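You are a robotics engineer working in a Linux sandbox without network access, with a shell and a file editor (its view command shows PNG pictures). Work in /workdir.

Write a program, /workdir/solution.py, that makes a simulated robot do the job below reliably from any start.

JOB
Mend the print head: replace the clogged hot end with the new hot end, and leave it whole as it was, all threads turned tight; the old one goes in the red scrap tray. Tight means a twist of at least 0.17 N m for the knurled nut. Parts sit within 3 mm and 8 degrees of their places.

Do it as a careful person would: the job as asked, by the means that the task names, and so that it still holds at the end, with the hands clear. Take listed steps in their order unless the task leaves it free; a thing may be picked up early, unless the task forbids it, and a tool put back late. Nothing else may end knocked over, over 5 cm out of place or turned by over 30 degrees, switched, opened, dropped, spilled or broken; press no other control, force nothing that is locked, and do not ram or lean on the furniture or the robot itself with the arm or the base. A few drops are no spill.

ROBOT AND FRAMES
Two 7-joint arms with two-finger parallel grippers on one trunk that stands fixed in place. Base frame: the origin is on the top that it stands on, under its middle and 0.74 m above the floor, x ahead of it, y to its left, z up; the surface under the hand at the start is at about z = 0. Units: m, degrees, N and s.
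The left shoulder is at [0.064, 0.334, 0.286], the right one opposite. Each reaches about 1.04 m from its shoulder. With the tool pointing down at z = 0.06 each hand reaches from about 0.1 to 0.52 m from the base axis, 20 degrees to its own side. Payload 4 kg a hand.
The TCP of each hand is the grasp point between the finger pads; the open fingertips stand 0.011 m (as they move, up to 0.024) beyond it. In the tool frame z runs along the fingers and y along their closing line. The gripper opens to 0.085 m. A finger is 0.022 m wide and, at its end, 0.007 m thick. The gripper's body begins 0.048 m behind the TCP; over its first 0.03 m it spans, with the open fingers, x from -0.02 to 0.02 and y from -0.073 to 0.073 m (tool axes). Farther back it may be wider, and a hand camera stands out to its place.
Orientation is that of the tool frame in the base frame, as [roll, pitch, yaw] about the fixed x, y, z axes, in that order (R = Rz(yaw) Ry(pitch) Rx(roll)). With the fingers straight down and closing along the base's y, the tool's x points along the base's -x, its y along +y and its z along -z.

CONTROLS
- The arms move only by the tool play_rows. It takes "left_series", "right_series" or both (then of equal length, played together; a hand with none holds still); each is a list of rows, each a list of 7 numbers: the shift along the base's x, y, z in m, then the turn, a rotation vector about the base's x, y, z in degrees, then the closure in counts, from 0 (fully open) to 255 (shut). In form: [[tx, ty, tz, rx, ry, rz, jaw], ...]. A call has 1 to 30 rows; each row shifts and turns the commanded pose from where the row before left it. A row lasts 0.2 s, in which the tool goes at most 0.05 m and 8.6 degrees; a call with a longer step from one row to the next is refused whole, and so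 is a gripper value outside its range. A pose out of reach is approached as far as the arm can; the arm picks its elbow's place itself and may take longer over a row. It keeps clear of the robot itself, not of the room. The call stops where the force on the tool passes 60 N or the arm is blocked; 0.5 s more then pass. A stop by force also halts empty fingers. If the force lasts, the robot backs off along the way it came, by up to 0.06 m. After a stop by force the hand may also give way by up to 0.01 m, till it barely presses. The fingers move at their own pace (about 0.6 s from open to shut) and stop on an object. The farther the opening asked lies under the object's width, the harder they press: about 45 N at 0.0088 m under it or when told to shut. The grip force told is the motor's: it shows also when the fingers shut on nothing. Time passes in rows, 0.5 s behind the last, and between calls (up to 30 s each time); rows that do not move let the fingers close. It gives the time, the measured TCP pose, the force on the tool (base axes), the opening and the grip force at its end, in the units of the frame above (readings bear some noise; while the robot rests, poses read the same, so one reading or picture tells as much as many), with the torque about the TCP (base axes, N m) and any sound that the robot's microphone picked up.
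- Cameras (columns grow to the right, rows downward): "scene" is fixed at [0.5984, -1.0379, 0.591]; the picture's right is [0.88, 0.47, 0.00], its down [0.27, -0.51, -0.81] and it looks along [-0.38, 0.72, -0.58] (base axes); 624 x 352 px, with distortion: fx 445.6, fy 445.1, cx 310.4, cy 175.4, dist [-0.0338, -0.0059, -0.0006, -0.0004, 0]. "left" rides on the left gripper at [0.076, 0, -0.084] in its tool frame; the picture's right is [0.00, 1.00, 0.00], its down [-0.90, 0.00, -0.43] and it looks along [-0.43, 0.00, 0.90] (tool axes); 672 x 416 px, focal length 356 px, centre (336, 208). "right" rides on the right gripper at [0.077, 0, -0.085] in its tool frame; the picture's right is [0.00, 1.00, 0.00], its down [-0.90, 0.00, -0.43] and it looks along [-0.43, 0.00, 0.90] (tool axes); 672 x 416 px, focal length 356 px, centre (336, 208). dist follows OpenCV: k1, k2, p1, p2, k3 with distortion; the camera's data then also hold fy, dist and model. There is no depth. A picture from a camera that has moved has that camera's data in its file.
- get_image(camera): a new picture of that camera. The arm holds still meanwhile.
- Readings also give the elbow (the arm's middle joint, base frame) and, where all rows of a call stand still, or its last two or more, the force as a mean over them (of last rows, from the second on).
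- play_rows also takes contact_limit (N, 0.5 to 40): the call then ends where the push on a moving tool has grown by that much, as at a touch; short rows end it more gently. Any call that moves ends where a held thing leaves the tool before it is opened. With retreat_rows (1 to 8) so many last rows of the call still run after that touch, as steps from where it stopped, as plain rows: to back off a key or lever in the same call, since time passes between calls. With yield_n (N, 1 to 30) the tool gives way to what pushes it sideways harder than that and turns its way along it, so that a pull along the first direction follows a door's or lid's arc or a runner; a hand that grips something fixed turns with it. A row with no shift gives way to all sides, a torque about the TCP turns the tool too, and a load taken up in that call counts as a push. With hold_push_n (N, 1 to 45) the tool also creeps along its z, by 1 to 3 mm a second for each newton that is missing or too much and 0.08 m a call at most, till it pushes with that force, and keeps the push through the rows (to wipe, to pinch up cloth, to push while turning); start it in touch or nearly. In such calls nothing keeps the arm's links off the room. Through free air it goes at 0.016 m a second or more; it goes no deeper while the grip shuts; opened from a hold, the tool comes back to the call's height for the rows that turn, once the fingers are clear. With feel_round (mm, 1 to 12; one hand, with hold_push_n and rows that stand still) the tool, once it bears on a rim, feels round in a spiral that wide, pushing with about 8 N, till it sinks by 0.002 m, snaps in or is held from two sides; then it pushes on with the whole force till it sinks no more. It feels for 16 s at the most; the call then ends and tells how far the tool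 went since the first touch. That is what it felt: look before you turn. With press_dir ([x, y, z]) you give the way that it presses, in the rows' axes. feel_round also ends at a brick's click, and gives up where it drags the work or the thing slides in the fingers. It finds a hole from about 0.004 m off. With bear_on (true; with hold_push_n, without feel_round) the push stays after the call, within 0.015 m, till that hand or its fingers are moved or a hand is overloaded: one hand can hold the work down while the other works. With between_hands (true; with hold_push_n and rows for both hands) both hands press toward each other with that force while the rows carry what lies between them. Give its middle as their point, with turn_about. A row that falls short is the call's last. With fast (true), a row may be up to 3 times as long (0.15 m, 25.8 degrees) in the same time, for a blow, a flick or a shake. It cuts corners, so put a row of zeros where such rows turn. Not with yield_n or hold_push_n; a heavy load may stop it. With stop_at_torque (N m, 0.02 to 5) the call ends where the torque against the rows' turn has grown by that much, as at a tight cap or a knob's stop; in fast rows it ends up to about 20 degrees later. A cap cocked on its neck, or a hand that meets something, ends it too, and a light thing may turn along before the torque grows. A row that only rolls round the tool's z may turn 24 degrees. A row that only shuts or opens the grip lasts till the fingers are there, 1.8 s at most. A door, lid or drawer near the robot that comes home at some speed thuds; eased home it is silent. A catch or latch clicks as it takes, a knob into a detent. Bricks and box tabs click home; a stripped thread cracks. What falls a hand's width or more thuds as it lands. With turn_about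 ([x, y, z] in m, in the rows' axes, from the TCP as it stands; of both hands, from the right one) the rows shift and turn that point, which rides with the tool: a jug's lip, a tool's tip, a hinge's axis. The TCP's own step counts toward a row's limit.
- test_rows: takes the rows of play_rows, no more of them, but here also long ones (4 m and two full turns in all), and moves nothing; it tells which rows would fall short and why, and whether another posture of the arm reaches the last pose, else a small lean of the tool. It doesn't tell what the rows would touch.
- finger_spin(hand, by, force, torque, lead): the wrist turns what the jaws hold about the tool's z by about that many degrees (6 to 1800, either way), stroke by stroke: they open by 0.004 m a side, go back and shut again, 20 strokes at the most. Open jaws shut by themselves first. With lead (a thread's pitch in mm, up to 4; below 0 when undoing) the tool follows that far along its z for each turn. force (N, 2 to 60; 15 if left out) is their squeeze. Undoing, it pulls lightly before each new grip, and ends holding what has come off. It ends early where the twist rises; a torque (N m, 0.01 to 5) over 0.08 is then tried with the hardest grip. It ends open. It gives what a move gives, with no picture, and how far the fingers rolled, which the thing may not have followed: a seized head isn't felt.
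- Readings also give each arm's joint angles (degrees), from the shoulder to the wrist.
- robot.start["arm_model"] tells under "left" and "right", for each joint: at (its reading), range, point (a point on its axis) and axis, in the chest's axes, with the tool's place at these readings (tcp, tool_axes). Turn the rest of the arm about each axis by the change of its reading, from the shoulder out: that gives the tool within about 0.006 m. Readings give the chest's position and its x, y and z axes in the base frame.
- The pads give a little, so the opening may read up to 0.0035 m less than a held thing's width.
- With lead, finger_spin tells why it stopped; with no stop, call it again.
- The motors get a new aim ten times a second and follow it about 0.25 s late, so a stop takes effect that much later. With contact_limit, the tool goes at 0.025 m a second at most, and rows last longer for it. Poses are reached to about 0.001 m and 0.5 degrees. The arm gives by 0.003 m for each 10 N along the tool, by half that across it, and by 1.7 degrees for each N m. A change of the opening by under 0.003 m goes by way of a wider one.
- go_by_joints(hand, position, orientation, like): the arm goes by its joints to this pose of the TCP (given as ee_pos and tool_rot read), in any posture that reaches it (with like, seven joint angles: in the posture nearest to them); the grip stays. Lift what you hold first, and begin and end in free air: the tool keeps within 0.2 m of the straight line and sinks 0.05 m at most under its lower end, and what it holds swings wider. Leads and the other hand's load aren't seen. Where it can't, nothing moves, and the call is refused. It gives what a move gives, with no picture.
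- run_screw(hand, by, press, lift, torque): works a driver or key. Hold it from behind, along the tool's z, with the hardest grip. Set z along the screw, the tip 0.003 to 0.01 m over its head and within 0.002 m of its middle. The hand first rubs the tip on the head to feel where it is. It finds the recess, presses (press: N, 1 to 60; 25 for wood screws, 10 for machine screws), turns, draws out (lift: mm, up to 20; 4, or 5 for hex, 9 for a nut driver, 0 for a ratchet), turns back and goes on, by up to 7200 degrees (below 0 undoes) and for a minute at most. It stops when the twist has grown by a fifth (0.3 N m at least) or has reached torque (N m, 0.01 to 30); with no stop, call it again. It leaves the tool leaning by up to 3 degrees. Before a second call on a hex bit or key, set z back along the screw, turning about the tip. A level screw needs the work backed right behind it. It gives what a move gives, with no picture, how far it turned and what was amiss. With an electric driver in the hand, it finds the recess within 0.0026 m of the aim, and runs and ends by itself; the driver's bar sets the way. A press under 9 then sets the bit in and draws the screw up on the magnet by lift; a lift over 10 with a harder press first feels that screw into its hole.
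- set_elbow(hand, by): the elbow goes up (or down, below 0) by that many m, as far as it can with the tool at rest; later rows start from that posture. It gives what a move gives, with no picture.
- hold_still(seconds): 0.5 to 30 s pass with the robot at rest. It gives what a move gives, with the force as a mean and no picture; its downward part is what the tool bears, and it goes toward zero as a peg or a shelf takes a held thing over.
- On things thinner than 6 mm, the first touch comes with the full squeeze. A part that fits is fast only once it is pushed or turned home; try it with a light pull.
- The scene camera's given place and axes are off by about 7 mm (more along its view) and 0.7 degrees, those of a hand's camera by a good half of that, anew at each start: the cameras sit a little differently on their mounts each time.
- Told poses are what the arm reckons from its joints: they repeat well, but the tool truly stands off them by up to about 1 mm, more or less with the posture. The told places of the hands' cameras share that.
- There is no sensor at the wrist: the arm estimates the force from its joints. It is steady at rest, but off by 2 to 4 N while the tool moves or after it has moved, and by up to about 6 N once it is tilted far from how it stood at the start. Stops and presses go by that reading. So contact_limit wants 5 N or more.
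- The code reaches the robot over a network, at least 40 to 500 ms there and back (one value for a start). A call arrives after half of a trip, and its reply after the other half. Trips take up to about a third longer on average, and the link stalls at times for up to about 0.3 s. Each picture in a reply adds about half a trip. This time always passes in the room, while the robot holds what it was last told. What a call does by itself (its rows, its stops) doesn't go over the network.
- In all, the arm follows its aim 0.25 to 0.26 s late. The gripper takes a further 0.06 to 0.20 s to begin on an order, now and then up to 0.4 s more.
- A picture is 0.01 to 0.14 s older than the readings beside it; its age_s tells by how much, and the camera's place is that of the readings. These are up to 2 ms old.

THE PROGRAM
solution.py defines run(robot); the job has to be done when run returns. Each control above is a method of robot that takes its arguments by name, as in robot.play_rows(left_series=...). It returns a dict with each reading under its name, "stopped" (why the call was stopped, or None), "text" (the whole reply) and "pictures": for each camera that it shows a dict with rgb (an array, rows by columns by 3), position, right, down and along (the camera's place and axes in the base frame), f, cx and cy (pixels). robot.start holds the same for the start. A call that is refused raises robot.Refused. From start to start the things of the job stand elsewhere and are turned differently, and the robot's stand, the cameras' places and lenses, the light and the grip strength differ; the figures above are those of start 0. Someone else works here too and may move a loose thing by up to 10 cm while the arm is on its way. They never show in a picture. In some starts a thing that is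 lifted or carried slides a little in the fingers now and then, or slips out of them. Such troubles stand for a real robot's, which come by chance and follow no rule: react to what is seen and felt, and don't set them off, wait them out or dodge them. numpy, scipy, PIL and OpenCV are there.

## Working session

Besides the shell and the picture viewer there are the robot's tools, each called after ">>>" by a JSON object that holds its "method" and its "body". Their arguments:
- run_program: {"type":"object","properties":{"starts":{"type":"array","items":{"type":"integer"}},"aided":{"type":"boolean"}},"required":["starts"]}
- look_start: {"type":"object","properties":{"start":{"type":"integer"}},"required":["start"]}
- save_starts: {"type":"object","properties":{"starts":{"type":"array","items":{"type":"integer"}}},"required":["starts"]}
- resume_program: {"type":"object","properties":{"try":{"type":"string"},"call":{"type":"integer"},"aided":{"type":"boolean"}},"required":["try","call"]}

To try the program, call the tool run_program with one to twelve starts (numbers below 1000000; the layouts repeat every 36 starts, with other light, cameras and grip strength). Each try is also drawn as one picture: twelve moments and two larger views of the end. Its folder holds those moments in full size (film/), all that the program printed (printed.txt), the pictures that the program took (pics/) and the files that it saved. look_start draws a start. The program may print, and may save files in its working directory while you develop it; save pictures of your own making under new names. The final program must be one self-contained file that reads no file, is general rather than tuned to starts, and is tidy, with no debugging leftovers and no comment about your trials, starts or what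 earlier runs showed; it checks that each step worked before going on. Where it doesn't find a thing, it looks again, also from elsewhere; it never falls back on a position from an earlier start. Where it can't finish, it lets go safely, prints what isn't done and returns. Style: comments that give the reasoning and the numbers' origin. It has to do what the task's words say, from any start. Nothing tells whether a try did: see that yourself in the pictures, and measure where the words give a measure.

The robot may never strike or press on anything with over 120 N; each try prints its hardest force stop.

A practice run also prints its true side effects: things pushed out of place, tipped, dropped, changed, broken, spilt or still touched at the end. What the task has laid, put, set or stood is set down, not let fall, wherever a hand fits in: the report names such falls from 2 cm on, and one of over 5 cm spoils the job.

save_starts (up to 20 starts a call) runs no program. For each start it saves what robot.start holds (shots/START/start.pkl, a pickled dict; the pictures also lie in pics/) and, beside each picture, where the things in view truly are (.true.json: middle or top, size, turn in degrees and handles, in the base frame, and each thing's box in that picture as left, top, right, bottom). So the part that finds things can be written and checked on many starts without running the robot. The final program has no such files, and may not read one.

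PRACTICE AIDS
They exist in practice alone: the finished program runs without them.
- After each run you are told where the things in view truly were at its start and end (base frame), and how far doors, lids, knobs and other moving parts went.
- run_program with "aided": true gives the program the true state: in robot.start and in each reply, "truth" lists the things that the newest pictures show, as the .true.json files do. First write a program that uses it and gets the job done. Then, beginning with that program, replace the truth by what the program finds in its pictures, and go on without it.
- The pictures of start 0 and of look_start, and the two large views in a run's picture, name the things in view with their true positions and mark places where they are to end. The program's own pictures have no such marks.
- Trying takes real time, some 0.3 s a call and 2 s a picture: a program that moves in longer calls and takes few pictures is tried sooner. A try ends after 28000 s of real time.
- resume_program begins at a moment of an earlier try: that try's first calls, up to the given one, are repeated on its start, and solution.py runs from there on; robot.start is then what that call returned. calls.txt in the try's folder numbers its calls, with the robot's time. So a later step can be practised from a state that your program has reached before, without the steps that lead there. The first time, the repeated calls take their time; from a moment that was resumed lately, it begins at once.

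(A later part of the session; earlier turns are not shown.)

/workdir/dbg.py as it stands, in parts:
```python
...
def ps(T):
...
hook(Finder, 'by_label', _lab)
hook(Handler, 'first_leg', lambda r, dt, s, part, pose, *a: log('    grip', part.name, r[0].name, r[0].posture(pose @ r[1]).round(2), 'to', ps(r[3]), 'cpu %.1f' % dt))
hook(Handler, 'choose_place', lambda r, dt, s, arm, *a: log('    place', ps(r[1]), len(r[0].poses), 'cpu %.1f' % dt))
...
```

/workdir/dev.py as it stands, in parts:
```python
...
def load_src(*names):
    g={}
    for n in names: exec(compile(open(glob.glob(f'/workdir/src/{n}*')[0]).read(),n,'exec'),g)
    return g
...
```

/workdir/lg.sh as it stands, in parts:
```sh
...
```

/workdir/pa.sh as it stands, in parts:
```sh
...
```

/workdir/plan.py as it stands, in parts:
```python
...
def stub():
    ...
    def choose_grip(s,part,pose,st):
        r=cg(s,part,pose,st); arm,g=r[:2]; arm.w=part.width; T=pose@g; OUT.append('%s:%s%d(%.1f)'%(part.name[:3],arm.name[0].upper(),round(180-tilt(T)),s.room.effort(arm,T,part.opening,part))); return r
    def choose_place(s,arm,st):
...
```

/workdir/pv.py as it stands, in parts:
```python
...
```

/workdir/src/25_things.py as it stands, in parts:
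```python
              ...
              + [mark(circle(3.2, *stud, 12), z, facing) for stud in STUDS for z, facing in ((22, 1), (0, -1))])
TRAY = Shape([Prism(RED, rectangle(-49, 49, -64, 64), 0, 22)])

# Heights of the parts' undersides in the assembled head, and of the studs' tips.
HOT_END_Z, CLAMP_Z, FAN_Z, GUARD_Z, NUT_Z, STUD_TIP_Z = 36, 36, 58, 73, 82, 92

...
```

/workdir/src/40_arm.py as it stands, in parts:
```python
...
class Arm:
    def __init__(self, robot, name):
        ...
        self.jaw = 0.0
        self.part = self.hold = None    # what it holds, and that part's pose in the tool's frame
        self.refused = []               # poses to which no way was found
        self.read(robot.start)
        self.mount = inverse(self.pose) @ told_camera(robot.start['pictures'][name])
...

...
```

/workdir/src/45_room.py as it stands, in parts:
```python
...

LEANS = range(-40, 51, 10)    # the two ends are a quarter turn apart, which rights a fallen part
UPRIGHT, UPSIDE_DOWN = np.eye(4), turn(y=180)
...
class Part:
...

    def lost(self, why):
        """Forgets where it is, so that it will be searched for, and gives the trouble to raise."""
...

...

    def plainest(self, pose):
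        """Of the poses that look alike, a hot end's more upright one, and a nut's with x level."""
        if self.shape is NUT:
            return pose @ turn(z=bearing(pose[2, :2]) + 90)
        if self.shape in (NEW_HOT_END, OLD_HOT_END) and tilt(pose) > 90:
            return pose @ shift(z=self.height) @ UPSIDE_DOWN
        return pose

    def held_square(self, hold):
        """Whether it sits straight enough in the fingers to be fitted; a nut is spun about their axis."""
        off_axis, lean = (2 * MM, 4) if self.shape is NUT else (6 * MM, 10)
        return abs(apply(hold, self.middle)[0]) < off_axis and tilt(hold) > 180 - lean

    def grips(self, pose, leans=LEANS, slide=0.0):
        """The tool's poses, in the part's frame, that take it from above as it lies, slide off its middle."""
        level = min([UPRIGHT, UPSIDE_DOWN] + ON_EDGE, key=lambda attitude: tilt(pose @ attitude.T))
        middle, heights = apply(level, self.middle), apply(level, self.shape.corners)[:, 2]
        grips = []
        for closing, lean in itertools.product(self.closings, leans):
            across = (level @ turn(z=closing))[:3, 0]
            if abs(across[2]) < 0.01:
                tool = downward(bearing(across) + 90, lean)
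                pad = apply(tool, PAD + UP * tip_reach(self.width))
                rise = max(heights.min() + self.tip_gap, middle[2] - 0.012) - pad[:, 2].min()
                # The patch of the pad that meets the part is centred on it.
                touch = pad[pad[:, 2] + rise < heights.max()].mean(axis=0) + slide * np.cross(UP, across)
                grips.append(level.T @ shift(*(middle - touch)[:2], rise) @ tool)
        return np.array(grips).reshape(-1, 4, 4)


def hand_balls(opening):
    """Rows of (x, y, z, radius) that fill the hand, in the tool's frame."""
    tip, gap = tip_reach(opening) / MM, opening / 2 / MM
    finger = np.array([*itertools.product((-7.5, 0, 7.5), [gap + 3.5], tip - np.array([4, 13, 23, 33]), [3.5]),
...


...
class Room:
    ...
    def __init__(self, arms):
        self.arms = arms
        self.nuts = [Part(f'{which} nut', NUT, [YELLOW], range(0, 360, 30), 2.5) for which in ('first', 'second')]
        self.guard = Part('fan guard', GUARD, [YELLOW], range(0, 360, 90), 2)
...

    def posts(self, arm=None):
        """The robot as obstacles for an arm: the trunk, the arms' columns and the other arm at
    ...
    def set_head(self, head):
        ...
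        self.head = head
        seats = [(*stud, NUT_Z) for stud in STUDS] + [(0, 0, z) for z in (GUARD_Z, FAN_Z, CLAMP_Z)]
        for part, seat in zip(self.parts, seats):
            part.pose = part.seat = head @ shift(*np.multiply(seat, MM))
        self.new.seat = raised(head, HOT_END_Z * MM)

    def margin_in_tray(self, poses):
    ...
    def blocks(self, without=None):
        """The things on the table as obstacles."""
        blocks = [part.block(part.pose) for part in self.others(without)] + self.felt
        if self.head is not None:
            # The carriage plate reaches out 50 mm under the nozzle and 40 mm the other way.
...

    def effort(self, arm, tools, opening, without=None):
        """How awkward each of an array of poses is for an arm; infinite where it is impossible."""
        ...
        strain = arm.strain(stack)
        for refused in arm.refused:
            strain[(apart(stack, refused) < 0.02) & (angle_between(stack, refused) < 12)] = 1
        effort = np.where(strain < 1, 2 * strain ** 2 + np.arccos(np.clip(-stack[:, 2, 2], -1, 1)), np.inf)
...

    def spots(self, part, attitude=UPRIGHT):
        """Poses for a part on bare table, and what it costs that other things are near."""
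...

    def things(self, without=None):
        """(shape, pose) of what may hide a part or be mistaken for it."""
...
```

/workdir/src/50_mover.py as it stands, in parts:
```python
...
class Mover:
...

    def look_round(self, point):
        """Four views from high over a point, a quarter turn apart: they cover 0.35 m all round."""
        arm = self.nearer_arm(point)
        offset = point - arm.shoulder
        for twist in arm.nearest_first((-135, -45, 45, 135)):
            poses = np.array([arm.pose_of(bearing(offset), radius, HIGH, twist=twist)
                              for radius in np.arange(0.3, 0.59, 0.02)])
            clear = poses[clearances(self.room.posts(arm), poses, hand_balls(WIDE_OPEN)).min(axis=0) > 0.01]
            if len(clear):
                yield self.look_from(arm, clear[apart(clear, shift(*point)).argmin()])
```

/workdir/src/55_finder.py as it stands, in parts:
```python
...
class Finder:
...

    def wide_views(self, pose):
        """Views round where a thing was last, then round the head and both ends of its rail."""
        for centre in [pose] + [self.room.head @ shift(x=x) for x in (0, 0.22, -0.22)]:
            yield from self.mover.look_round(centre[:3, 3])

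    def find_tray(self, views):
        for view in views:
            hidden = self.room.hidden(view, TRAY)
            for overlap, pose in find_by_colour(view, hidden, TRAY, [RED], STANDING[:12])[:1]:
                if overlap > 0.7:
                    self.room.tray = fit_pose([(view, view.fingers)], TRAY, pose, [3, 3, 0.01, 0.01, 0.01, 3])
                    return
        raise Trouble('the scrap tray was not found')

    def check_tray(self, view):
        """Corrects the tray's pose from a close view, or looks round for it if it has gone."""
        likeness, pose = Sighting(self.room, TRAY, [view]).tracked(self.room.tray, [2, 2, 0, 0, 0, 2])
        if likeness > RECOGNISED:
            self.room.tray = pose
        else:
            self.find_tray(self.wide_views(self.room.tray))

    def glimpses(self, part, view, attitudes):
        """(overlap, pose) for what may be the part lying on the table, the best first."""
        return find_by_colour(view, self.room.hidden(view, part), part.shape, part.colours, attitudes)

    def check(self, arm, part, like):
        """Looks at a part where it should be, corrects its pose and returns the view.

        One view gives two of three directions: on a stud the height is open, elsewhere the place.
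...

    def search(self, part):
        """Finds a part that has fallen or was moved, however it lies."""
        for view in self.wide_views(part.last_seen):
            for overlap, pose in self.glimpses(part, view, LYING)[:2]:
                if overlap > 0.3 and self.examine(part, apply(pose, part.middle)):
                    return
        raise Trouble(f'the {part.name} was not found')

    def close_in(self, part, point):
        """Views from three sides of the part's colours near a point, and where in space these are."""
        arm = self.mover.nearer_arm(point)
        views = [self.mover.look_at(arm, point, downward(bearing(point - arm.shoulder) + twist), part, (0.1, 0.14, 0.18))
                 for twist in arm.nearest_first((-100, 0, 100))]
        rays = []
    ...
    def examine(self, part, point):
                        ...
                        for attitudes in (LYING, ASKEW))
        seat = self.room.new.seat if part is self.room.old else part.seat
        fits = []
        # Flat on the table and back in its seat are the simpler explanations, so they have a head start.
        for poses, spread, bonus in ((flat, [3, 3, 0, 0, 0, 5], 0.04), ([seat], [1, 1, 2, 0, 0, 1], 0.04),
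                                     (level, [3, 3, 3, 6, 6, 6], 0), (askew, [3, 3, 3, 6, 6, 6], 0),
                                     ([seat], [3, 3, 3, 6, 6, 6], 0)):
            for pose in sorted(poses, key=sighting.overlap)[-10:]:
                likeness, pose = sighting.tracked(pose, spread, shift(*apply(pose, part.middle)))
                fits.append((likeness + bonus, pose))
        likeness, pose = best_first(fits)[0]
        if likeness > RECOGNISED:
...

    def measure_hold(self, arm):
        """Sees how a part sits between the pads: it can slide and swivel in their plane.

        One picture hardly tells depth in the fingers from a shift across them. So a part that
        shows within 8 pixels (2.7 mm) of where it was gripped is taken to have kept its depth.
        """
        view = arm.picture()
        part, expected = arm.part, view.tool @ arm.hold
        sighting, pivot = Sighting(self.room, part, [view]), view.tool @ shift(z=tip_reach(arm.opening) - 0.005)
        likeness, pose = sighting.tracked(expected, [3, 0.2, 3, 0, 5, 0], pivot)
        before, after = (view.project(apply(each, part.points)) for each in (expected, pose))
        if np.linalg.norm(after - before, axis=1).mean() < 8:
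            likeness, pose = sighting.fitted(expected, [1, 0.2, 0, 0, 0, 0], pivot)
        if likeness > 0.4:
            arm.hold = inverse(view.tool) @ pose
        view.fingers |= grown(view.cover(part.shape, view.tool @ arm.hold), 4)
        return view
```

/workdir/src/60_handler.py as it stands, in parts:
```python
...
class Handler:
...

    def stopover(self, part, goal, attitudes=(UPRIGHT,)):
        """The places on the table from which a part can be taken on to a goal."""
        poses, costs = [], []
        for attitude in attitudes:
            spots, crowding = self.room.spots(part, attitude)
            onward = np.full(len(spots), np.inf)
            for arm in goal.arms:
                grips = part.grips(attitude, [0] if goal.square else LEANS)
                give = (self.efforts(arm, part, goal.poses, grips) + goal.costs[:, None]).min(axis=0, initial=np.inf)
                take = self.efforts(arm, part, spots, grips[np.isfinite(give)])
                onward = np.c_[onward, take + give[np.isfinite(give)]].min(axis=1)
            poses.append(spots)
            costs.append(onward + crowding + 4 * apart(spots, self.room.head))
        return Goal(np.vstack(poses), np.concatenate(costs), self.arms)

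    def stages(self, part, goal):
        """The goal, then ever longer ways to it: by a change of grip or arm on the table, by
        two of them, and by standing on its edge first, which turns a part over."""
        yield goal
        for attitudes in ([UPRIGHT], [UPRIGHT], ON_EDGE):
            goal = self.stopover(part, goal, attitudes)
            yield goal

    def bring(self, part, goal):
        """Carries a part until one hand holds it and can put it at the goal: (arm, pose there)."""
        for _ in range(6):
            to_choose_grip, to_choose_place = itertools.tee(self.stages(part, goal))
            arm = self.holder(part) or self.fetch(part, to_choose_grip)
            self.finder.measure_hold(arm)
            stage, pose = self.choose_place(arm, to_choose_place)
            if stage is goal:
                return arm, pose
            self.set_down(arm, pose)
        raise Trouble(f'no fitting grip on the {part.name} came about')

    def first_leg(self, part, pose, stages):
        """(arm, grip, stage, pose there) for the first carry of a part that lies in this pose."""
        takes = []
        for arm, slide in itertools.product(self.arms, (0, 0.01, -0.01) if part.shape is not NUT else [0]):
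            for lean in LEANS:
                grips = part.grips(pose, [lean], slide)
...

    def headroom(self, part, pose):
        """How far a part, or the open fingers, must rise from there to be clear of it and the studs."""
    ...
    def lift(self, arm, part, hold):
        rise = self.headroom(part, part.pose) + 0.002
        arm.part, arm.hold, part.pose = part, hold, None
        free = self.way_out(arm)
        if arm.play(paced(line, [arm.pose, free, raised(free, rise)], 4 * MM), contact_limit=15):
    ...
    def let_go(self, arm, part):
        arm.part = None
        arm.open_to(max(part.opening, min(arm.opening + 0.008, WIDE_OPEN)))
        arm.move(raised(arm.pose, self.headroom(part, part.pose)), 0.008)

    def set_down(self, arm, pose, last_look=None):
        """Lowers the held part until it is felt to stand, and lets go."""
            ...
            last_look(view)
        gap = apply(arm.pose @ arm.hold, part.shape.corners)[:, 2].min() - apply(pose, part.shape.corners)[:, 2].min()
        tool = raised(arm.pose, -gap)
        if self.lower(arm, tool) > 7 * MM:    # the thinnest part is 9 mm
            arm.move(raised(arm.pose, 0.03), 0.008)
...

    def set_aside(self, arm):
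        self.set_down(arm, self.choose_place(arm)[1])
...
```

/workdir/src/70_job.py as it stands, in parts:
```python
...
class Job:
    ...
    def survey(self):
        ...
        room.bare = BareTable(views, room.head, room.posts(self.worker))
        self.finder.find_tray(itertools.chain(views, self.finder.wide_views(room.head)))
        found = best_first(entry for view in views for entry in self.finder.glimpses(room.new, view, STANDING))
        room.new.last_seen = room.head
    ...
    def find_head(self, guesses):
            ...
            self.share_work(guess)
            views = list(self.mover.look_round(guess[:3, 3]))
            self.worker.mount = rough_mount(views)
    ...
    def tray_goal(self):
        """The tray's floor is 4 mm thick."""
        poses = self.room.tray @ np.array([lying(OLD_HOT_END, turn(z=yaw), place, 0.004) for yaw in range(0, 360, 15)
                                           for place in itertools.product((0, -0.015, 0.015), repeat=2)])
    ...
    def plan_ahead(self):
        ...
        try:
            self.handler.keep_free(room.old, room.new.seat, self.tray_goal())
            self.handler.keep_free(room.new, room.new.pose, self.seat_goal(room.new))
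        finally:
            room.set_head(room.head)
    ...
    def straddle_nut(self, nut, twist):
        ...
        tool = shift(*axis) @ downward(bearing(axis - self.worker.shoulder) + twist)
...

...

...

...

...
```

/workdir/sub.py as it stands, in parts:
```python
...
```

```bash
cd /workdir && tail -6 runs/022_start78/log.txt | cut -c1-200; for r in 021_start38 021_start39; do grep -A8 -E "STEP [67] take_off" runs/$r/log.txt | grep -E "hold|lower" | cut -c1-100; done;  grep -E "lower" runs/021_start39/log.txt | cut -c1-40; ./lg.sh 021_start39 "lift clamp" 0 6; ./lg.sh 021_start38 "lift fan w" 0 6
```

```text
    lift first nut w 0.022 [0.0, -0.0, 26.73] lean 0.0 roll 0.0
PRINT 0.019 16.9 (0.1 20.5 y-83 w22.0) (0.7 19.7 y-83 w22.0) (0.1 25.0 y-83 w22.0) (0.7 25.3 y-83 w22.0) (0.4 25.4 y-83 w22.0)
      tracked p21 like 0.57 (ov 0.95 sup 0.19) moved [  6.9 -12.   10.8] 22.1 deg
    hold first nut [13.88, -0.0, 15.93] lean 22.1 roll 0.0
      #159 t1349 play_rows stopped in row 10 (left hand): touch [0.2601, -0.1526, 0.0322] w 0.022 F [0.3, 1.1, -0.2] T [-0.01, 0.02, 0.03]
    lower short 14.2 off [-0.5  0.5]
    hold fan [-0.36, -0.03, 24.15] lean -0.0 roll 0.0
    hold clamp [-0.23, 0.06, 24.77] lean 0.0 roll -0.0
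    hold fan [-0.7, 0.01, 24.15] lean -0.0 roll -0.0
    hold clamp [0.21, 0.01, 24.77] lean 0.0 roll 0.0
    lower short 0.7 off [-0.2  0. ]
    lower short -0.2 off [0.3 0.2]
    lower short -0.3 off [-0.3 -0.7]
    lower short 0.1 off [-0.2  0.6]
    lower short -0.6 off [-0.2 -0.2]
lift clamp w 0.0518 [0.0, -0.0, 24.77] lean 0.0 roll -0.0
hold clamp [0.21, 0.01, 24.77] lean 0.0 roll 0.0
place [45.7, -152.4, 0.0] y-30.0 t0.0 460
hold clamp [-0.1, -0.0, 32.15] lean 0.1 roll 0.0
#189 t702 play_rows stopped in row 9 : touch [0.0455, -0.1527, 0.0318] w 0.0518 F [0.2, -1.8, 1.2]
lower short -0.6 off [-0.2 -0.2]
STEP 8 find_old call 191 t 706
lift fan w 0.05 [0.0, -0.0, 24.15] lean 0.0 roll 0.0
hold fan [-0.36, -0.03, 24.15] lean -0.0 roll 0.0
place [45.7, -170.6, 0.0] y-30.0 t0.0 580
hold fan [1.17, -0.01, 24.15] lean -0.0 roll 0.0
#160 t637 play_rows stopped in row 6 : touch [0.0456, -0.1706, 0.0278] w 0.05 F [-0.2, 0.5, -0.6]
lower short 3.6 off [ 0.  -0.1]
STEP 7 take_off clamp call 162 t 640
```

```bash
cd /workdir && cat > h1.py <<'EOF'
exec(open('th.py').read())
data=[]
for r in sorted(glob.glob('runs/016*')+glob.glob('runs/02[12]*')):
    last=None; k=0
    for n,a,tr,be,t in holds(r):
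        if last is None or last[0]!=n-1 or last[1]!=a.part.name: nom=a.hold.copy(); k=0
        last=n,a.part.name; k+=1
        if k<4 or '022' in r: data.append((r,n,nom,tr,t))
pickle.dump(data,open('v/holds.pkl','wb')); print(len(data))
EOF
python3 h1.py
cat > h2.py <<'EOF'
exec(open('th.py').read())
data=pickle.load(open('v/holds.pkl','rb')); res=[]
def lean(H): R=H@turn(x=180); return np.degrees(np.arctan2(R[0,2],R[2,2]))
for r,n,nom,tr,t in data:
    v=load(r,n); a=v.arm; p=a.part; c=np.array(CEN.get(p.name,p.middle))
    S=Sighting(v.job.room,p,[v]); pivot=v.tool@shift(z=tip_reach(a.opening)-0.005); out=[*(apply(nom,c)*1e3-tr)[[0,2]]]
    A=S.fitted(v.tool@nom,[1,0.2,0,0,0,0],pivot)
    B=best_first(S.fitted(raised(v.tool@nom,-s*MM),[0.05,0.2,2,0,0.2,0],pivot) for s in range(-6,13,2))[0]
    C=best_first(S.fitted(raised(v.tool@nom,-s*MM),[0.3,0.2,2,0,2,0],pivot) for s in range(-6,13,2))[0]
    for l,T in (A,B,C):
        H=inverse(v.tool)@T; out+=[l*100,*(apply(H,c)*1e3-tr)[[0,2]],wrap(lean(H)-lean(nom))]
    res.append((r[5:].replace('start',''),n,p.name,v.job.done,np.array(out)))
pickle.dump(res,open('v/hres.pkl','wb'))
EOF
time python3 h2.py; cat > h3.py <<'EOF'
import pickle,numpy as np
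np.set_printoptions(suppress=True,precision=1,linewidth=220)
res=pickle.load(open('/workdir/v/hres.pkl','rb'))
for r,n,name,done,o in res:
    if (abs(o[1])>2.6 and not (done<5 and abs(o[1])<4)) or (abs(o[1])<1.2 and o[6]-o[2]>7): print(r,n,name[:8],o)
O=np.array([r[-1] for r in res if r[3]>9])
for nm,k in (('nom',0),('A',3),('B',7),('C',11)): print(nm, np.percentile(abs(O[:,k]),[50,90,97,100]), np.percentile(abs(O[:,k+1]),[50,90,97,100]))
EOF
python3 h3.py
```

```text
563
016_36 10 second n [ 0.6 -0.6 71.4  1.2 -0.6  0.  79.8  0.6  0.8  0.  80.   0.5  0.9  0.3]
016_38 19 clamp [-0.1 -0.5 76.3  0.5 -0.5  0.  84.7 -0.1  0.6  0.1 87.   0.   0.3  0.9]
016_38 20 clamp [ 0.4 -0.7 71.3  0.7 -0.7  0.  84.8  0.4  0.4  0.1 85.7  0.4  0.3  0.7]
016_38 31 new hot  [-0.9 -0.9 67.3 -1.5 -0.9  0.  78.1 -0.6  0.1  0.2 86.  -0.4  0.3  1.9]
016_44 31 clogged  [ 6.1 -5.5 51.2  6.1 -5.5  0.  50.7  6.1 -5.4  0.  52.5  5.9 -6.7  2.1]
016_44 32 clogged  [  6.   -5.1  53.2   6.2  -5.1   0.   53.4   6.   -4.9   0.   55.    4.  -10.7   1.7]
016_50 8 first nu [-0.4 -1.2 69.1  0.3 -1.2  0.  76.3 -0.4  0.3  0.  77.  -0.4  0.4  0.3]
016_50 55 new hot  [ 0.5  0.3 70.9  1.1  0.3  0.  81.7  0.5 -1.1 -0.1 82.   0.5 -1.2 -0.3]
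016_50 56 new hot  [ 0.2  0.6 69.4  1.1  0.6  0.  83.9  0.2 -0.9 -0.  84.   0.3 -1.   0. ]
016_50 57 new hot  [ 0.3  0.1 68.8  1.1  0.1  0.  83.7  0.3 -1.3 -0.  83.9  0.3 -1.4 -0.1]
016_68 20 clamp [-0.2  0.1 75.5 -0.1  0.1  0.  85.  -0.3  0.5  0.2 87.5 -0.4  0.7  0.3]
016_68 37 clamp [ 0.3 -0.5 74.   0.6 -0.5  0.  83.5  0.3  0.1  0.1 85.   0.1  0.3  0.2]
021_38 17 fan [-0.1 -4.1 53.6  1.1 -4.1 -0.  79.9 -0.1 -1.1  0.  81.6 -0.4 -0.8 -0.1]
021_39 20 clamp [-0.1 -7.2 44.   0.5 -7.2 -0.  85.3 -0.2  0.1 -0.  86.5 -0.3  0.2  0. ]
021_44 9 first nu [ 1.2 -4.3 76.8  3.  -4.3 -0.  80.3  1.2 -1.  -0.  80.6  1.2 -1.  -0.3]
021_44 37 clamp [-0.6 -0.9 72.5 -0.5 -0.9  0.  84.1 -0.6 -0.2  0.  86.8 -0.9 -0.   0.7]
021_44 41 fan [-1.1  0.3 75.7 -1.4  0.3 -0.  83.7 -1.1 -0.3 -0.1 84.6 -0.9 -0.5 -0.1]
021_44 42 fan [-1.3  0.6 76.7 -1.7  0.5 -0.  83.9 -1.3 -0.1 -0.1 84.7 -1.1 -0.3 -0.1]
021_44 43 fan [-1.1  0.9 78.  -1.4  0.9 -0.  85.1 -1.   0.3 -0.1 85.7 -0.9  0.1 -0.1]
021_52 8 first nu [-0.3 -4.2 43.   0.2 -4.2 -0.  78.5 -0.3  0.9  0.  78.1 -0.3  0.9  0.1]
021_52 9 first nu [ 1.5 -4.9 56.1  3.  -4.9 -0.  77.   1.5  0.1 -0.  77.5  1.3  0.5 -0.7]
021_52 27 new hot  [ 0.8 -0.3 69.4  0.2 -0.3  0.  82.5  1.2  0.8  0.1 83.3  1.2  0.8  0.6]
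021_52 28 new hot  [ 0.5 -0.5 72.3 -0.2 -0.5  0.  84.8  0.8  0.4  0.1 85.6  0.9  0.5  0.8]
021_73 42 fan guar [ 0.9 -0.9 72.7  0.7 -0.9  0.  81.5  0.9 -0.5  0.1 87.9  0.6 -0.4  1.1]
021_73 43 fan guar [ 0.6 -0.3 75.3  0.4 -0.3  0.  83.9  0.6  0.2  0.1 91.   0.3  0.2  1.1]
021_76 38 clamp [-0.   0.2 78.4  0.1  0.2  0.  85.8 -0.1  0.7  0.  86.5 -0.2  0.7  0.4]
021_78 38 fan [-0.6 -0.4 73.7 -0.4 -0.3  0.  81.8 -0.6  0.1  0.1 84.1 -0.7  0.2  0.5]
021_78 39 fan [-0.6 -1.  75.9 -0.4 -1.   0.  83.1 -0.6 -0.5  0.1 84.9 -0.7 -0.4  0.6]
021_78 47 first nu [-0.5  4.5 47.7  1.3  4.5 -0.  74.1 -0.5 -0.4  0.  74.4 -0.6 -0.4  0.1]
022_78 3 first nu [ 0.8  4.9 45.6  1.4  4.9 -0.  69.8  0.8 -1.4  0.  70.5  0.7 -1.5  0.8]
022_78 4 first nu [ 1.3  4.2 44.2  1.9  4.2 -0.  70.1  1.4 -2.1  0.  70.6  1.2 -2.1  0.7]
022_78 5 first nu [ 1.   4.5 45.4  1.6  4.5 -0.  70.5  1.  -1.8  0.  70.2  0.9 -1.9  0.6]
022_78 6 first nu [ 1.4  4.4 44.9  2.   4.4 -0.  71.1  1.5 -1.9  0.  72.1  1.3 -2.   0.8]
022_78 7 first nu [ 1.5  5.1 45.   2.   5.1 -0.  71.1  1.5 -1.2  0.  71.1  1.3 -1.2  0.6]
022_78 18 first nu [-0.1 -5.3 41.6 -1.1 -5.3  0.  78.4 -0.1  0.4  0.  78.7 -0.   0.3  0.2]
022_78 19 first nu [-0.7 -5.6 40.6 -1.7 -5.6  0.  78.8 -0.7  0.   0.  79.1 -0.9  0.3 -0.1]
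022_78 20 first nu [-0.4 -5.7 42.5 -1.2 -5.7  0.  79.  -0.4  0.1 -0.  79.2 -0.5  0.3 -0.2]
022_78 21 first nu [-0.4 -5.2 40.7 -1.5 -5.2  0.  78.6 -0.4  0.5  0.  79.1 -0.6  0.8 -0.2]
nom [0.5 1.1 1.4 1.6] [0.4 1.1 4.4 5.7]
A [0.5 1.1 1.6 2. ] [0.4 1.1 4.4 5.7]
B [0.5 1.1 1.4 1.6] [0.4 1.1 1.7 2.1]
C [0.5 1.1 1.3 1.5] [0.4 1.1 1.8 2.7]
real	2m6.176s
user	2m3.629s
sys	0m0.927s
```

```bash
cd /workdir && python3 - <<'EOF'
from sub import sub
def between(n,a,b,new):
    import glob
    p=glob.glob(f'/workdir/src/{n}*')[0]; s=open(p).read(); i=s.index(a); j=s.index(b,i) if b else len(s); open(p,'w').write(s[:i]+new+s[j:])
open('sub.py','a').write('''
def between(n,a,b,new):
    import glob
    p=glob.glob(f'/workdir/src/{n}*')[0]; s=open(p).read(); assert s.count(a)==1,(p,a); i=s.index(a); j=s.index(b,i) if b else len(s); open(p,'w').write(s[:i]+new+s[j:])
''')
sub('40','''        self.part = self.hold = None    # what it holds, and that part's pose in the tool's frame
        self.refused = []               # poses to which no way was found
''','''        self.part = None                   # what it holds
        self.gripped = self.hold = None    # that part's pose in the tool's frame, at first and now
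        self.refused = []                  # poses to which no way was found
''')
between('55','    def measure_hold(self, arm):',None,'''    def measure_hold(self, arm):
        """Sees how a part sits between the pads.

        One picture hardly tells height from a shift across the fingers. The grip fixes the
        latter to about 0.5 mm, whereas weight and squeeze can slide a part down or up.
        """
        view = arm.picture()
        sighting, pivot = Sighting(self.room, arm.part, [view]), view.tool @ shift(z=tip_reach(arm.opening) - 0.005)
        likeness, pose = best_first(sighting.fitted(raised(view.tool @ arm.gripped, by * MM), [0.3, 0.2, 2, 0, 2, 0], pivot)
                                    for by in range(-12, 7, 2))[0]
        if likeness > RECOGNISED:
            arm.hold = inverse(view.tool) @ pose
        view.fingers |= grown(view.cover(arm.part.shape, view.tool @ arm.hold), 4)
        return view

''')
between('55','    def wide_views(self, pose):','    def check(self','''    def wide_views(self, pose):
        """Sets of views round where a thing was last, then round the head and both ends of its rail."""
        for centre in [pose] + [self.room.head @ shift(x=x) for x in (0, 0.22, -0.22)]:
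            yield self.mover.look_round(centre[:3, 3])

    def glimpses(self, thing, views, attitudes):
        """(overlap, pose) for what may be a part or the tray lying on the table, the best first."""
        shape, colours = (TRAY, [RED]) if thing is TRAY else (thing.shape, thing.colours)
        return best_first(entry for view in views
                          for entry in find_by_colour(view, self.room.hidden(view, thing), shape, colours, attitudes))

    def find_tray(self, sets_of_views):
        for views in sets_of_views:
            for overlap, pose in self.glimpses(TRAY, views, STANDING[:12])[:1]:
                if overlap > 0.7:
                    sights = [(view, view.fingers) for view in views]
                    self.room.tray = fit_pose(sights, TRAY, pose, [3, 3, 0.01, 0.01, 0.01, 3])
                    return
        raise Trouble('the scrap tray was not found')

    def check_tray(self, view):
        """Corrects the tray's pose from a close view, or looks round for it if it has gone."""
        likeness, pose = Sighting(self.room, TRAY, [view]).tracked(self.room.tray, [2, 2, 0, 0, 0, 2])
        if likeness > RECOGNISED:
            self.room.tray = pose
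        else:
            self.find_tray(self.wide_views(self.room.tray))

''')
between('55','    def search(self, part):','    def close_in','''    def search(self, part):
        """Finds a part that has fallen or was moved, however it lies."""
        for views in self.wide_views(part.last_seen):
            tried = []
            for overlap, pose in self.glimpses(part, views, LYING):
                if overlap > 0.3 and len(tried) < 3 and all(apart(pose, other) > 0.04 for other in tried):
                    tried.append(pose)
                    if self.examine(part, apply(pose, part.middle)):
                        return
        if not self.examine(part, apply(part.last_seen, part.middle)):
            raise Trouble(f'the {part.name} was not found')

''')
sub('55','''                fits.append((likeness + bonus, pose))
''','''                fits.append((likeness + bonus if len(poses) == 1 or self.room.has_space(part, pose) else 0, pose))
''')
between('50','    def look_round(self, point):',None,'''    def look_round(self, point):
        """Four views from high over a point, a quarter turn apart: they cover 0.35 m all round."""
        arm, views = self.nearer_arm(point), []
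        for twist in arm.nearest_first((-135, -45, 45, 135)):
            poses = np.array([arm.pose_of(azimuth, radius, HIGH, twist=twist)
                              for azimuth in range(-100, 101, 4) for radius in np.arange(0.3, 0.59, 0.04)])
            clear = poses[clearances(self.room.posts(arm), poses, hand_balls(WIDE_OPEN)).min(axis=0) > 0.01]
            views.append(self.look_from(arm, clear[apart(clear, shift(*point)).argmin()]))
        return views

''')
sub('70','views = list(self.mover.look_round(guess[:3, 3]))','views = self.mover.look_round(guess[:3, 3])')
sub('70','itertools.chain(views, self.finder.wide_views(room.head))','itertools.chain([views], self.finder.wide_views(room.head))')
sub('70','found = best_first(entry for view in views for entry in self.finder.glimpses(room.new, view, STANDING))','found = self.finder.glimpses(room.new, views, STANDING)')

# --- parts
between('45','LEANS = range','    def lost(self','''LEANS = range(-50, 51, 10)    # a grip leant by 40 and set down leant by 50 rights a fallen part
UPRIGHT, UPSIDE_DOWN = np.eye(4), turn(y=180)
ON_EDGE = [turn(x=90), turn(x=-90), turn(y=90), turn(y=-90)]
TIPPING = [turn(y=45), turn(y=-45)]    # a hot end, 22 by 16 mm, falls flat from any tilt under 54 degrees
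PAD = np.array([[x, 0, -back] for x in range(-10, 11, 2) for back in range(0, 37, 2) if abs(x) - back < 9]) * MM


class Part:
    """A loose part. closings are the directions, in its frame, along which the pads may
    close on it, and depth is how many mm they reach down its sides."""

    def __init__(self, name, shape, colours, closings, depth):
        self.name, self.shape, self.colours = name, shape, colours
        self.closings, self.depth = np.vstack([closings, np.negative(closings)]), depth * MM
        self.width, self.height = 2 * shape.high[0], shape.high[2]
        self.opening = self.width + 0.010
        self.middle = UP * self.height / 2
        self.points = np.array(list(itertools.product(*np.linspace(shape.low, shape.high, 4).T)))
        self.is_hot_end = shape in (NEW_HOT_END, OLD_HOT_END)
        self.pose = self.last_seen = self.seat = None    # no pose while it is held or lost

''')
between('45','    def plainest(self, pose):','def hand_balls','''    def plainest(self, pose):
        """Of the poses that look alike: a nut's with x level, a hot end's more upright one,
        and for the others the one that is least turned from how they were last seen."""
        if self.shape is NUT:
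            return pose @ turn(z=bearing(pose[2, :2]) + 90)
        if self.is_hot_end:
            return min((pose, pose @ shift(z=self.height) @ UPSIDE_DOWN), key=tilt)
        return min((pose @ turn(z=yaw) for yaw in range(0, 360, 180 if self.shape is CLAMP else 90)),
                   key=lambda twin: angle_between(twin, self.last_seen))

    def held_square(self, hold):
        """Whether it sits straight enough in the fingers to be fitted; a nut is spun about their axis."""
        off_axis, lean = (2 * MM, 4) if self.shape is NUT else (6 * MM, 8)
        return (abs(apply(hold, self.middle)[0]) < off_axis and tilt(hold) > 180 - lean
                and abs(hold[2, 3] - tip_reach(self.width) - self.height + self.depth) < 2.5 * MM)

    def grips(self, pose, leans=LEANS, slide=0.0):
        """The tool's poses, in the part's frame, that take it from above as it lies, slide off its middle."""
        level = min([UPRIGHT, UPSIDE_DOWN] + ON_EDGE, key=lambda attitude: tilt(pose @ attitude.T))
        middle, top = apply(level, self.middle), apply(level, self.shape.corners)[:, 2].max()
        grips = []
        for across, lean in itertools.product(apply(level, self.closings), leans):
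            if abs(across[2]) < 0.01:
                tool = downward(bearing(across) + 90, lean)
                pad = apply(tool, PAD + UP * tip_reach(self.width))
                rise = top - self.depth - pad[:, 2].min()
                # The patch of the pad that meets the part is centred on it.
                touch = pad[pad[:, 2] + rise < top].mean(axis=0) + slide * np.cross(UP, across)
                grips.append(level.T @ shift(*(middle - touch)[:2], rise) @ tool)
        return np.array(grips).reshape(-1, 4, 4)


''')
between('45',"        self.nuts = [Part(","    def posts(self",'''        x, y, z = np.eye(3)
        all_round = np.c_[circle(1, corners=12), np.zeros(12)][:6]
        self.nuts = [Part(f'{which} nut', NUT, [YELLOW], all_round, 11.5) for which in ('first', 'second')]
        self.guard = Part('fan guard', GUARD, [YELLOW], [x, y], 7)
        self.fan = Part('fan', FAN, [DARK], [x, y], 12)
        self.clamp = Part('clamp', CLAMP, [TEAL], [x, y], 18)
        # A hot end lies between two guides of 4 mm, which the fingertips must stay above.
        self.old = Part('clogged hot end', OLD_HOT_END, [BROWN], [x, z], 9)
        self.new = Part('new hot end', NEW_HOT_END, [RED, BLUE], [x, z], 9)
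        self.parts = self.nuts + [self.guard, self.fan, self.clamp, self.old, self.new]
        self.head = self.leaflet = self.tray = self.bare = None
        self.uneven = []                     # poses where something unseen was felt
        self.kept_free = np.zeros((0, 4))    # balls where the hands will be with the hot ends

''')
sub('45','''for z in (GUARD_Z, FAN_Z, CLAMP_Z)]''','''for z in (GUARD_Z, FAN_Z, CLAMP_Z, HOT_END_Z)]''')
sub('45','''        self.new.seat = raised(head, HOT_END_Z * MM)
''','''        self.new.seat = self.old.seat
''')
sub('45','''for part in self.others(without)] + self.felt
''','''for part in self.others(without)]
''')
sub('45','''    def effort(self, arm, tools''','''    def has_space(self, part, pose):
        """Whether a part could really be there, rather than inside the table or another thing."""
        core = apply(pose, part.middle + 0.7 * (part.points - part.middle))
        return np.mean(np.min(list(distances(self.blocks(part) + [TABLE], core)), axis=0) <= 0) < 0.2

    def effort(self, arm, tools''')
sub('45','''        for refused in arm.refused:
''','''        strain[stack[:, 2, 2] > -0.5] = 1    # hands come from above, leant by 60 degrees at most
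        for refused in arm.refused:
''')
between('45','    def spots(self, part','    def things(self','''    def spots(self, part, attitudes):
        """Poses for a part on bare table, and what it costs that other things are near."""
        turns = np.array([lying(part.shape, turn(z=yaw) @ attitude, (0, 0))
                          for yaw in range(0, 360, 30) for attitude in attitudes])
        poses = np.array([shift(*place) @ turns for place in self.bare.places()]).reshape(-1, 4, 4)
        margins = self.bare.margin(apply(poses, part.points)).min(axis=1)
        poses, margins = poses[margins > 0.004], margins[margins > 0.004]
        gaps = clearances(self.blocks(part) + self.posts(), poses, part.balls(UPRIGHT)).min(axis=0)
        costs = np.where(gaps > 0.008, (1 - np.minimum(gaps, margins + 0.008) / 0.03).clip(0), np.inf)
        costs += sum(20 * (apart(poses, pose) < 0.05) for pose in self.uneven)
        if not part.is_hot_end and len(self.kept_free):
            costs += 20 * (clearances([part.block(UPRIGHT)], inverse(poses), self.kept_free)[0] < 0.01)
        return poses[np.isfinite(costs)], costs[np.isfinite(costs)]

''')
sub('55','''        seat = self.room.new.seat if part is self.room.old else part.seat
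''','')
sub('55','''([seat], [1, 1, 2, 0, 0, 1], 0.04),''','''([part.seat], [1, 1, 2, 0, 0, 1], 0.04),''')
sub('55','''([seat], [3, 3, 3, 6, 6, 6], 0)):''','''([part.seat], [3, 3, 3, 6, 6, 6], 0)):''')
sub('70','''nut.pose[2, 3] + nut.tip_gap + tip_reach(nut.width)))''','''(nut.pose @ nut.grips(UPRIGHT, [0])[0])[2, 3]))''')
between('70','    def find_old(self):','    def scrap_old','''    def find_old(self):
        """The bared old hot end shows beyond doubt which way round the new one has to lie."""
        room, arm, old = self.room, self.worker, self.room.old
        view = self.mover.look_at(arm, apply(old.seat, old.middle), arm.pose, old, (0.09, 0.13))
        sighting = Sighting(room, old, [view])
        old.pose = old.seat = room.new.seat = max((old.seat @ turn(z=yaw) for yaw in (0, 180)),
                                                  key=lambda seat: sighting.fitted(seat, [1, 1, 0, 0, 0, 1])[0])

''')

# --- handler
between('60','    def stopover(self','    def headroom','''    def stopover(self, part, goal, attitudes=(UPRIGHT,)):
        """The places on the table from which a part can be taken on to a goal, where it is upright."""
        spots, crowding = self.room.spots(part, attitudes)
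        grips, onward = part.grips(UPRIGHT, [0] if goal.square else LEANS), np.full(len(spots), np.inf)
        for arm in goal.arms:
            give = (self.efforts(arm, part, goal.poses, grips) + goal.costs[:, None]).min(axis=0, initial=np.inf)
            take = self.efforts(arm, part, spots, grips[np.isfinite(give)])
            onward = np.c_[onward, take + give[np.isfinite(give)]].min(axis=1)
        return Goal(spots, onward + crowding + 4 * apart(spots, self.room.head), self.arms)

    def stages(self, part, goal):
        """The goal, then ever longer ways to it: by a change of grip or arm on the table, by two of
        them, and for a fallen part by tipping it flat or standing it on its edge first."""
        yield goal
        for _ in range(2):
            goal = self.stopover(part, goal)
            yield goal
        if part.is_hot_end:
            spots, crowding = self.room.spots(part, TIPPING)
            yield Goal(raised(spots, 3 * MM), crowding + 4 * apart(spots, self.room.head), self.arms)
        else:
            yield self.stopover(part, goal, ON_EDGE)

    def bring(self, part, goal):
        """Carries a part until one hand holds it and can put it at the goal: (arm, pose there)."""
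        for _ in range(6):
            to_choose_grip, to_choose_place = itertools.tee(self.stages(part, goal))
            arm = self.holder(part) or self.fetch(part, to_choose_grip)
            self.finder.measure_hold(arm)
            stage, pose = self.choose_place(arm, to_choose_place)
            if stage is goal:
                return arm, pose
            self.set_down(arm, pose)
        raise Trouble(f'no fitting grip on the {part.name} came about')

    def first_leg(self, part, pose, stages):
        """(arm, grip, stage, pose there) for the first carry of a part that lies in this pose, or None."""
        takes = []
        slides = [0] if part.shape is NUT else [0, 0.01, -0.01]
        for arm, slide, lean in itertools.product(self.arms, slides, LEANS):
            # A part on its edge is also taken as it has to be held once it is upright.
            for attitude in [pose, UPRIGHT] if tilt(pose) > 45 else [pose]:
                grips = part.grips(attitude, [lean], slide)
                efforts = self.room.effort(arm, pose @ grips, part.opening, part) + 150 * abs(slide)
                takes += [(effort, arm, grip, lean or slide) for effort, grip in zip(efforts, grips) if effort < np.inf]
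        for stage in stages if takes else ():
            legs = []
            for effort, arm, grip, askew in takes:
                if arm in stage.arms and len(stage.poses) and not (stage.square and askew):
                    costs = effort + stage.costs + self.room.effort(arm, stage.poses @ grip, part.opening, part)
                    legs.append((-costs.min(), arm, grip, stage, stage.poses[costs.argmin()]))
            if any(np.isfinite(leg[0]) for leg in legs):
                return best_first(legs)[0][1:]
        return None

    def keep_free(self, part, goal):
        """Thinks a part's way to its goal through, so that nothing is laid where it needs room."""
        pose, stage, stages = part.pose, None, self.stages(part, goal)
        for _ in range(3):
            stages, these = itertools.tee(stages)
            leg = stage is not goal and self.first_leg(part, pose, these)
            if not leg:
                return
            _, grip, stage, there = leg
            balls = np.vstack([hand_balls(part.opening), part.balls(inverse(grip))])
            for tool in (pose @ grip, there @ grip):
                self.room.kept_free = np.vstack([self.room.kept_free, np.c_[apply(tool, balls[:, :3]), balls[:, 3]]])
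            pose = there

    def places_near(self, arm):
        """Bare table for the held part: upright, or failing that as it hangs from the fingers."""
        for attitude in (UPRIGHT, downward(0) @ arm.hold):
            spots, crowding = self.room.spots(arm.part, [attitude])
            # Reckoned 3 mm high, in case it has slid up and the fingertips would stand lower.
            yield Goal(raised(spots, 3 * MM), crowding + 5 * apart(spots, arm.pose), [arm])

    def choose_place(self, arm, stages=()):
        """(stage, pose) for the first of the stages that the held part can be taken to, or else for the table."""
        for stage in itertools.chain(stages, self.places_near(arm)):
            if arm in stage.arms and len(stage.poses) and (not stage.square or arm.part.held_square(arm.hold)):
                tools = stage.poses @ inverse(arm.hold)
                costs = stage.costs + self.room.effort(arm, tools, arm.part.opening)
                costs += angle_between(tools, arm.pose) / 300
                if np.isfinite(costs.min()):
                    return stage, stage.poses[costs.argmin()]
        raise Trouble(f'there is no place for the {arm.part.name} as it is held')

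    def fetch(self, part, stages):
        """Picks a part up, after a fresh look at it, and returns the arm that has it."""
        self.account_for(part)
        planned, leg = part.pose, self.first_leg(part, part.pose, stages)
        if not leg:
            self.draw_out(part)
            raise part.lost('lay where no hand could take it')
        arm, grip, _, _ = leg
        self.finder.check(arm, part, planned @ grip)
        if apart(planned, part.pose) > 0.01 or np.isinf(self.room.effort(arm, part.pose @ grip, part.opening, part)):
            raise Trouble(f'the {part.name} has moved')
        self.straddle(arm, part, part.pose @ grip)
        arm.open_to(0)
        if abs(arm.opening - np.ptp(part.shape.corners @ grip[:3, 1])) > 0.004:    # the pads give by up to 3.5 mm
            self.let_go(arm, part)
            raise part.lost('was missed by the fingers')
        self.lift(arm, part, inverse(grip))
        return arm

    def way_to_open(self, part):
        """The slide over the table, never toward anything near, after which a part is easiest to take."""
        room = self.room
        slides = np.array([shift(*step) for radius in (0.02, 0.04, 0.06) for step in circle(radius)])
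        poses, blocks = slides @ part.pose, room.blocks(part) + room.posts()
        gaps = clearances(blocks, np.linspace(part.pose, poses, 5), part.balls(UPRIGHT)).min(axis=0)
        efforts = np.hstack([self.efforts(arm, part, poses, part.grips(part.pose)) for arm in self.arms])
        costs = efforts.min(axis=1, initial=10) - 50 * gaps[-1].clip(max=0.04) + 10 * apart(poses, room.head)
        costs += 20 * np.any(np.diff(gaps.clip(max=0.005), axis=0) < 0, axis=0) + 20 * (gaps[2] <= 0)
        costs += 10 * (room.bare.margin(apply(poses, part.middle[None]))[:, 0] < 0.01)
        return slides[costs.argmin()]

    def draw_out(self, part):
        """Slides a part that no grip reaches toward open table, under the shut fingertips."""
        arm = self.mover.nearer_arm(part.pose[:3, 3])
        self.finder.check(arm, part, arm.pose)
        slide, middle = self.way_to_open(part), apply(part.pose, part.middle)
        to_top = apply(part.pose, part.shape.corners)[:, 2].max() - middle[2]
        tools = np.array([shift(*middle + UP * to_top) @ downward(heading, lean) @ shift(z=-tip_reach(0))
                          for heading in range(0, 360, 30) for lean in LEANS])
        costs = np.array([self.room.effort(arm, np.array([tools, slide @ tools]), 0, part).sum(axis=0)
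                          for arm in self.arms])
        if np.isinf(costs.min()):
            raise part.lost('is out of reach')
        arm, tool = self.arms[costs.min(axis=1).argmin()], tools[costs.min(axis=0).argmin()]
        arm.open_to(0)
        self.mover.travel(arm, raised(tool, 0.015), tool)
        self.lower(arm, raised(tool, -to_top), 0.8 * MM)
        pressed = raised(arm.pose, -2 * MM)    # 7 N
        arm.play(paced(line, [arm.pose, pressed, slide @ pressed], 3 * MM), contact_limit=20)
        arm.move(raised(arm.pose, 0.03), 0.008)

''')
sub('60','''        arm.part, arm.hold, part.pose = part, hold, None
''','''        arm.part, arm.gripped, arm.hold, part.pose = part, hold, hold, None
''')
sub('60','''        arm.part = None
        arm.open_to(max(part.opening, min(arm.opening + 0.008, WIDE_OPEN)))
        arm.move(raised(arm.pose, self.headroom(part, part.pose)), 0.008)
''','''        """Opens, draws the fingers back along themselves, so that neither hooks under the part, and rises."""
        arm.part = None
        arm.open_to(max(part.opening, min(arm.opening + 0.008, WIDE_OPEN)))
        back = arm.pose @ shift(z=-0.012)
        arm.play(paced(line, [arm.pose, back, raised(back, self.headroom(part, part.pose) - 0.006)], 0.008))
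''')
between('60','        if self.lower(arm, tool) > 7 * MM','    def set_aside','''        early = all(self.lower(arm, tool) > 6 * MM for _ in range(2))
        part.pose = lying(part.shape, pose, apply(arm.pose @ arm.hold, (part.shape.low + part.shape.high) / 2), floor)
        self.let_go(arm, part)
        if early:
            self.room.uneven.append(pose)
            raise part.lost('came to stand on something')
        if abs(wrap(tilt(pose), 90)) > 10:
            raise part.lost('was tipped and has to be looked for')

''')
sub('60','''    def set_down(self, arm, pose, last_look=None):''','''    def set_down(self, arm, pose, floor=0.0, last_look=None):''')
sub('60','''        gap = apply(arm.pose @ arm.hold, part.shape.corners)[:, 2].min() - apply(pose, part.shape.corners)[:, 2].min()
        tool = raised(arm.pose, -gap)
''','''        tool = raised(arm.pose, floor - apply(arm.pose @ arm.hold, part.shape.corners)[:, 2].min())
''')
sub('70','self.handler.set_down(arm, pose, tray_is_there)','self.handler.set_down(arm, pose, TRAY_FLOOR, tray_is_there)')
sub('70','''        """The tray's floor is 4 mm thick."""
        poses = self.room.tray @ np.array([lying(OLD_HOT_END, turn(z=yaw), place, 0.004) for yaw in range(0, 360, 15)''','''        poses = self.room.tray @ np.array([lying(OLD_HOT_END, attitude, place, TRAY_FLOOR) for attitude in STANDING''')
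sub('25','''0, 22)])

# Heights''','''0, 22)])
TRAY_FLOOR = 4 * MM

# Heights''')
sub('70','''            self.handler.keep_free(room.old, room.new.seat, self.tray_goal())
            self.handler.keep_free(room.new, room.new.pose, self.seat_goal(room.new))
''','''            self.handler.keep_free(room.old, self.tray_goal())
            self.handler.keep_free(room.new, self.seat_goal(room.new))
''')
sub('70','''        try:
            self.handler.keep_free(room.old, self.tray_goal())
            self.handler.keep_free(room.new, self.seat_goal(room.new))
        finally:
            room.set_head(room.head)
''','''        self.handler.keep_free(room.old, self.tray_goal())
        self.handler.keep_free(room.new, self.seat_goal(room.new))
        room.set_head(room.head)
''')
s=open('dbg.py').read()
s=s.replace("hook(Handler, 'first_leg', lambda r, dt, s, part, pose, *a: log(","hook(Handler, 'way_to_open', lambda r, dt, s, part: log('    DRAG', part.name, ps(part.pose), r[:2, 3].round(3)))\nhook(Handler, 'first_leg', lambda r, dt, s, part, pose, *a: log('    no grip', part.name, ps(pose)) if r is None else log(")
open('dbg.py','w').write(s)
sub('plan.py',"r=cg(s,part,pose,st); arm,g=r[:2]","r=cg(s,part,pose,st); assert r,'NOGRIP '+part.name; arm,g=r[:2]")
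EOF
time bash pa.sh > /tmp/pa.txt 2>&1; sed 's/ \[path strain [0-9.]*\]//g' /tmp/pa.txt | cut -c1-150
```

```text
0 clo:L0(1.7) >38,-25 clo:R0(0.6) >49,-50 new:R30(0.9) >37,-24 new:L0(0.3) > 13s 
1 clo:L0(1.7) >24,-11 clo:R10(0.7) >50,-50 new:L0(0.4) > 15s 
2 clo:L0(1.7) >17,-9 clo:R10(0.6) >28,-46 new:R10(0.5) >18,-7 new:L0(0.4) > 11s 
3 clo:L0(1.7) >26,-14 clo:R10(0.6) >50,-50 new:R50(3.2) >25,-14 new:L0(0.3) > 12s 
4 clo:L0(1.8) >32,-20 clo:R10(0.5) >42,-43 new:L10(1.3) >32,-20 new:L0(0.5) > 13s 
5 clo:L0(1.7) >39,-22 clo:R0(0.4) >48,-51 new:L0(1.4) > 12s 
6 clo:L0(1.7) >24,-14 clo:R20(0.7) >23,-44 new:L0(0.7) > 12s 
7 clo:L0(1.7) >27,-16 clo:R10(0.6) >44,-53 new:R20(0.7) >26,-16 new:L0(0.3) > 10s 
8 clo:L0(1.7) >39,-23 clo:R0(0.5) >36,-49 new:L0(1.0) >37,-24 new:L0(0.3) > 14s 
9 clo:L0(1.7) >41,-23 clo:R0(0.4) >49,-50 new:L0(1.1) > 13s 
10 clo:L0(1.7) >38,-27 new:L0(0.3) > 10s 
11 clo:L0(1.7) >32,-16 clo:R10(0.5) >48,-51 new:L0(0.6) > 11s 
12 clo:L0(1.7) >8,-18 new:L0(1.3) > 8s 
13 clo:L0(1.7) >39,-23 clo:R0(0.5) >46,-37 new:R10(0.5) >38,-23 new:L0(0.3) > 15s 
14 clo:L0(1.7) >13,-14 clo:R20(1.0) >30,-52 new:R20(0.7) >13,-14 new:L0(0.4) > 8s 
15 clo:L0(1.7) >30,-16 clo:R20(0.7) >26,-44 new:L0(0.5) > 11s 
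16 clo:L0(1.7) >40,-29 new:L10(0.7) >15,0 new:L0(0.4) > 11s 
17 clo:L0(1.7) >36,-25 clo:R10(0.5) >41,-55 new:R30(0.9) >37,-26 new:L0(0.5) > 12s 
18 clo:L0(1.7) >36,-23 clo:R10(0.5) >50,-50 new:L10(0.9) >36,-23 new:L0(0.3) > 13s 
19 clo:L0(1.7) >39,-25 clo:R0(0.5) >49,-50 new:R0(0.3) >39,-24 new:L0(0.4) > 14s 
20 clo:L0(1.7) >38,-25 clo:R0(0.6) >46,-42 new:R30(0.9) >38,-25 new:L0(0.4) > 14s 
21 clo:L0(1.7) >38,-25 clo:R0(0.6) >41,-55 new:R20(0.9) >38,-25 new:L0(0.5) > 9s 
22 clo:L0(1.7) >38,-25 clo:R0(0.6) >49,-50 new:L0(0.3) > 11s 
23 clo:L0(1.7) >36,-27 clo:R10(0.5) >44,-45 new:L0(0.3) > 9s 
24 clo:L0(1.7) >31,-14 clo:R10(0.6) >50,-50 new:L0(0.4) > 13s 
25 clo:L0(1.7) >31,-14 clo:R10(0.7) >41,-56 new:R10(0.5) >29,-18 new:L0(0.3) > 14s 
26 clo:L0(1.7) >15,-7 clo:R10(0.5) >48,-47 new:R40(1.1) >13,-10 new:L0(0.3) > 10s 
27 clo:L0(1.7) >19,-9 clo:R10(0.5) >45,-52 new:R30(1.1) >13,-15 new:L0(0.5) > 9s 
28 clo:L0(1.8) >34,-27 clo:R20(0.7) >30,-42 new:L20(2.2) >37,-27 new:L0(0.8) > 7s 
29 clo:L0(1.7) >30,-18 clo:R10(0.5) >35,-54 new:L0(0.3) > 11s 
30 clo:L0(1.7) >36,-27 clo:R20(0.7) >23,-41 new:R10(0.5) >36,-27 new:L0(0.6) > 8s 
31 clo:L0(1.7) >33,-21 clo:R10(0.5) >42,-46 new:R10(0.5) >32,-18 new:L0(0.5) > 11s 
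32 clo:L0(1.7) >38,-27 clo:R0(0.6) >38,-53 new:R50(1.5) >38,-25 new:L0(0.5) > 11s 
33 clo:L0(1.7) >12,-7 clo:R10(0.7) >50,-50 new:L20(2.3) >12,-7 new:L0(0.5) > 8s 
34 clo:L0(1.7) >13,-9 clo:R10(0.8) >50,-50 new:R10(0.5) >13,-9 new:L0(0.4) > 7s 
35 clo:L0(1.7) >28,-17 clo:R10(0.5) >45,-39 new:R10(0.5) >28,-17 new:L0(0.5) > 11s 
real	3m27.828s
user	6m4.604s
sys	0m27.550s
```

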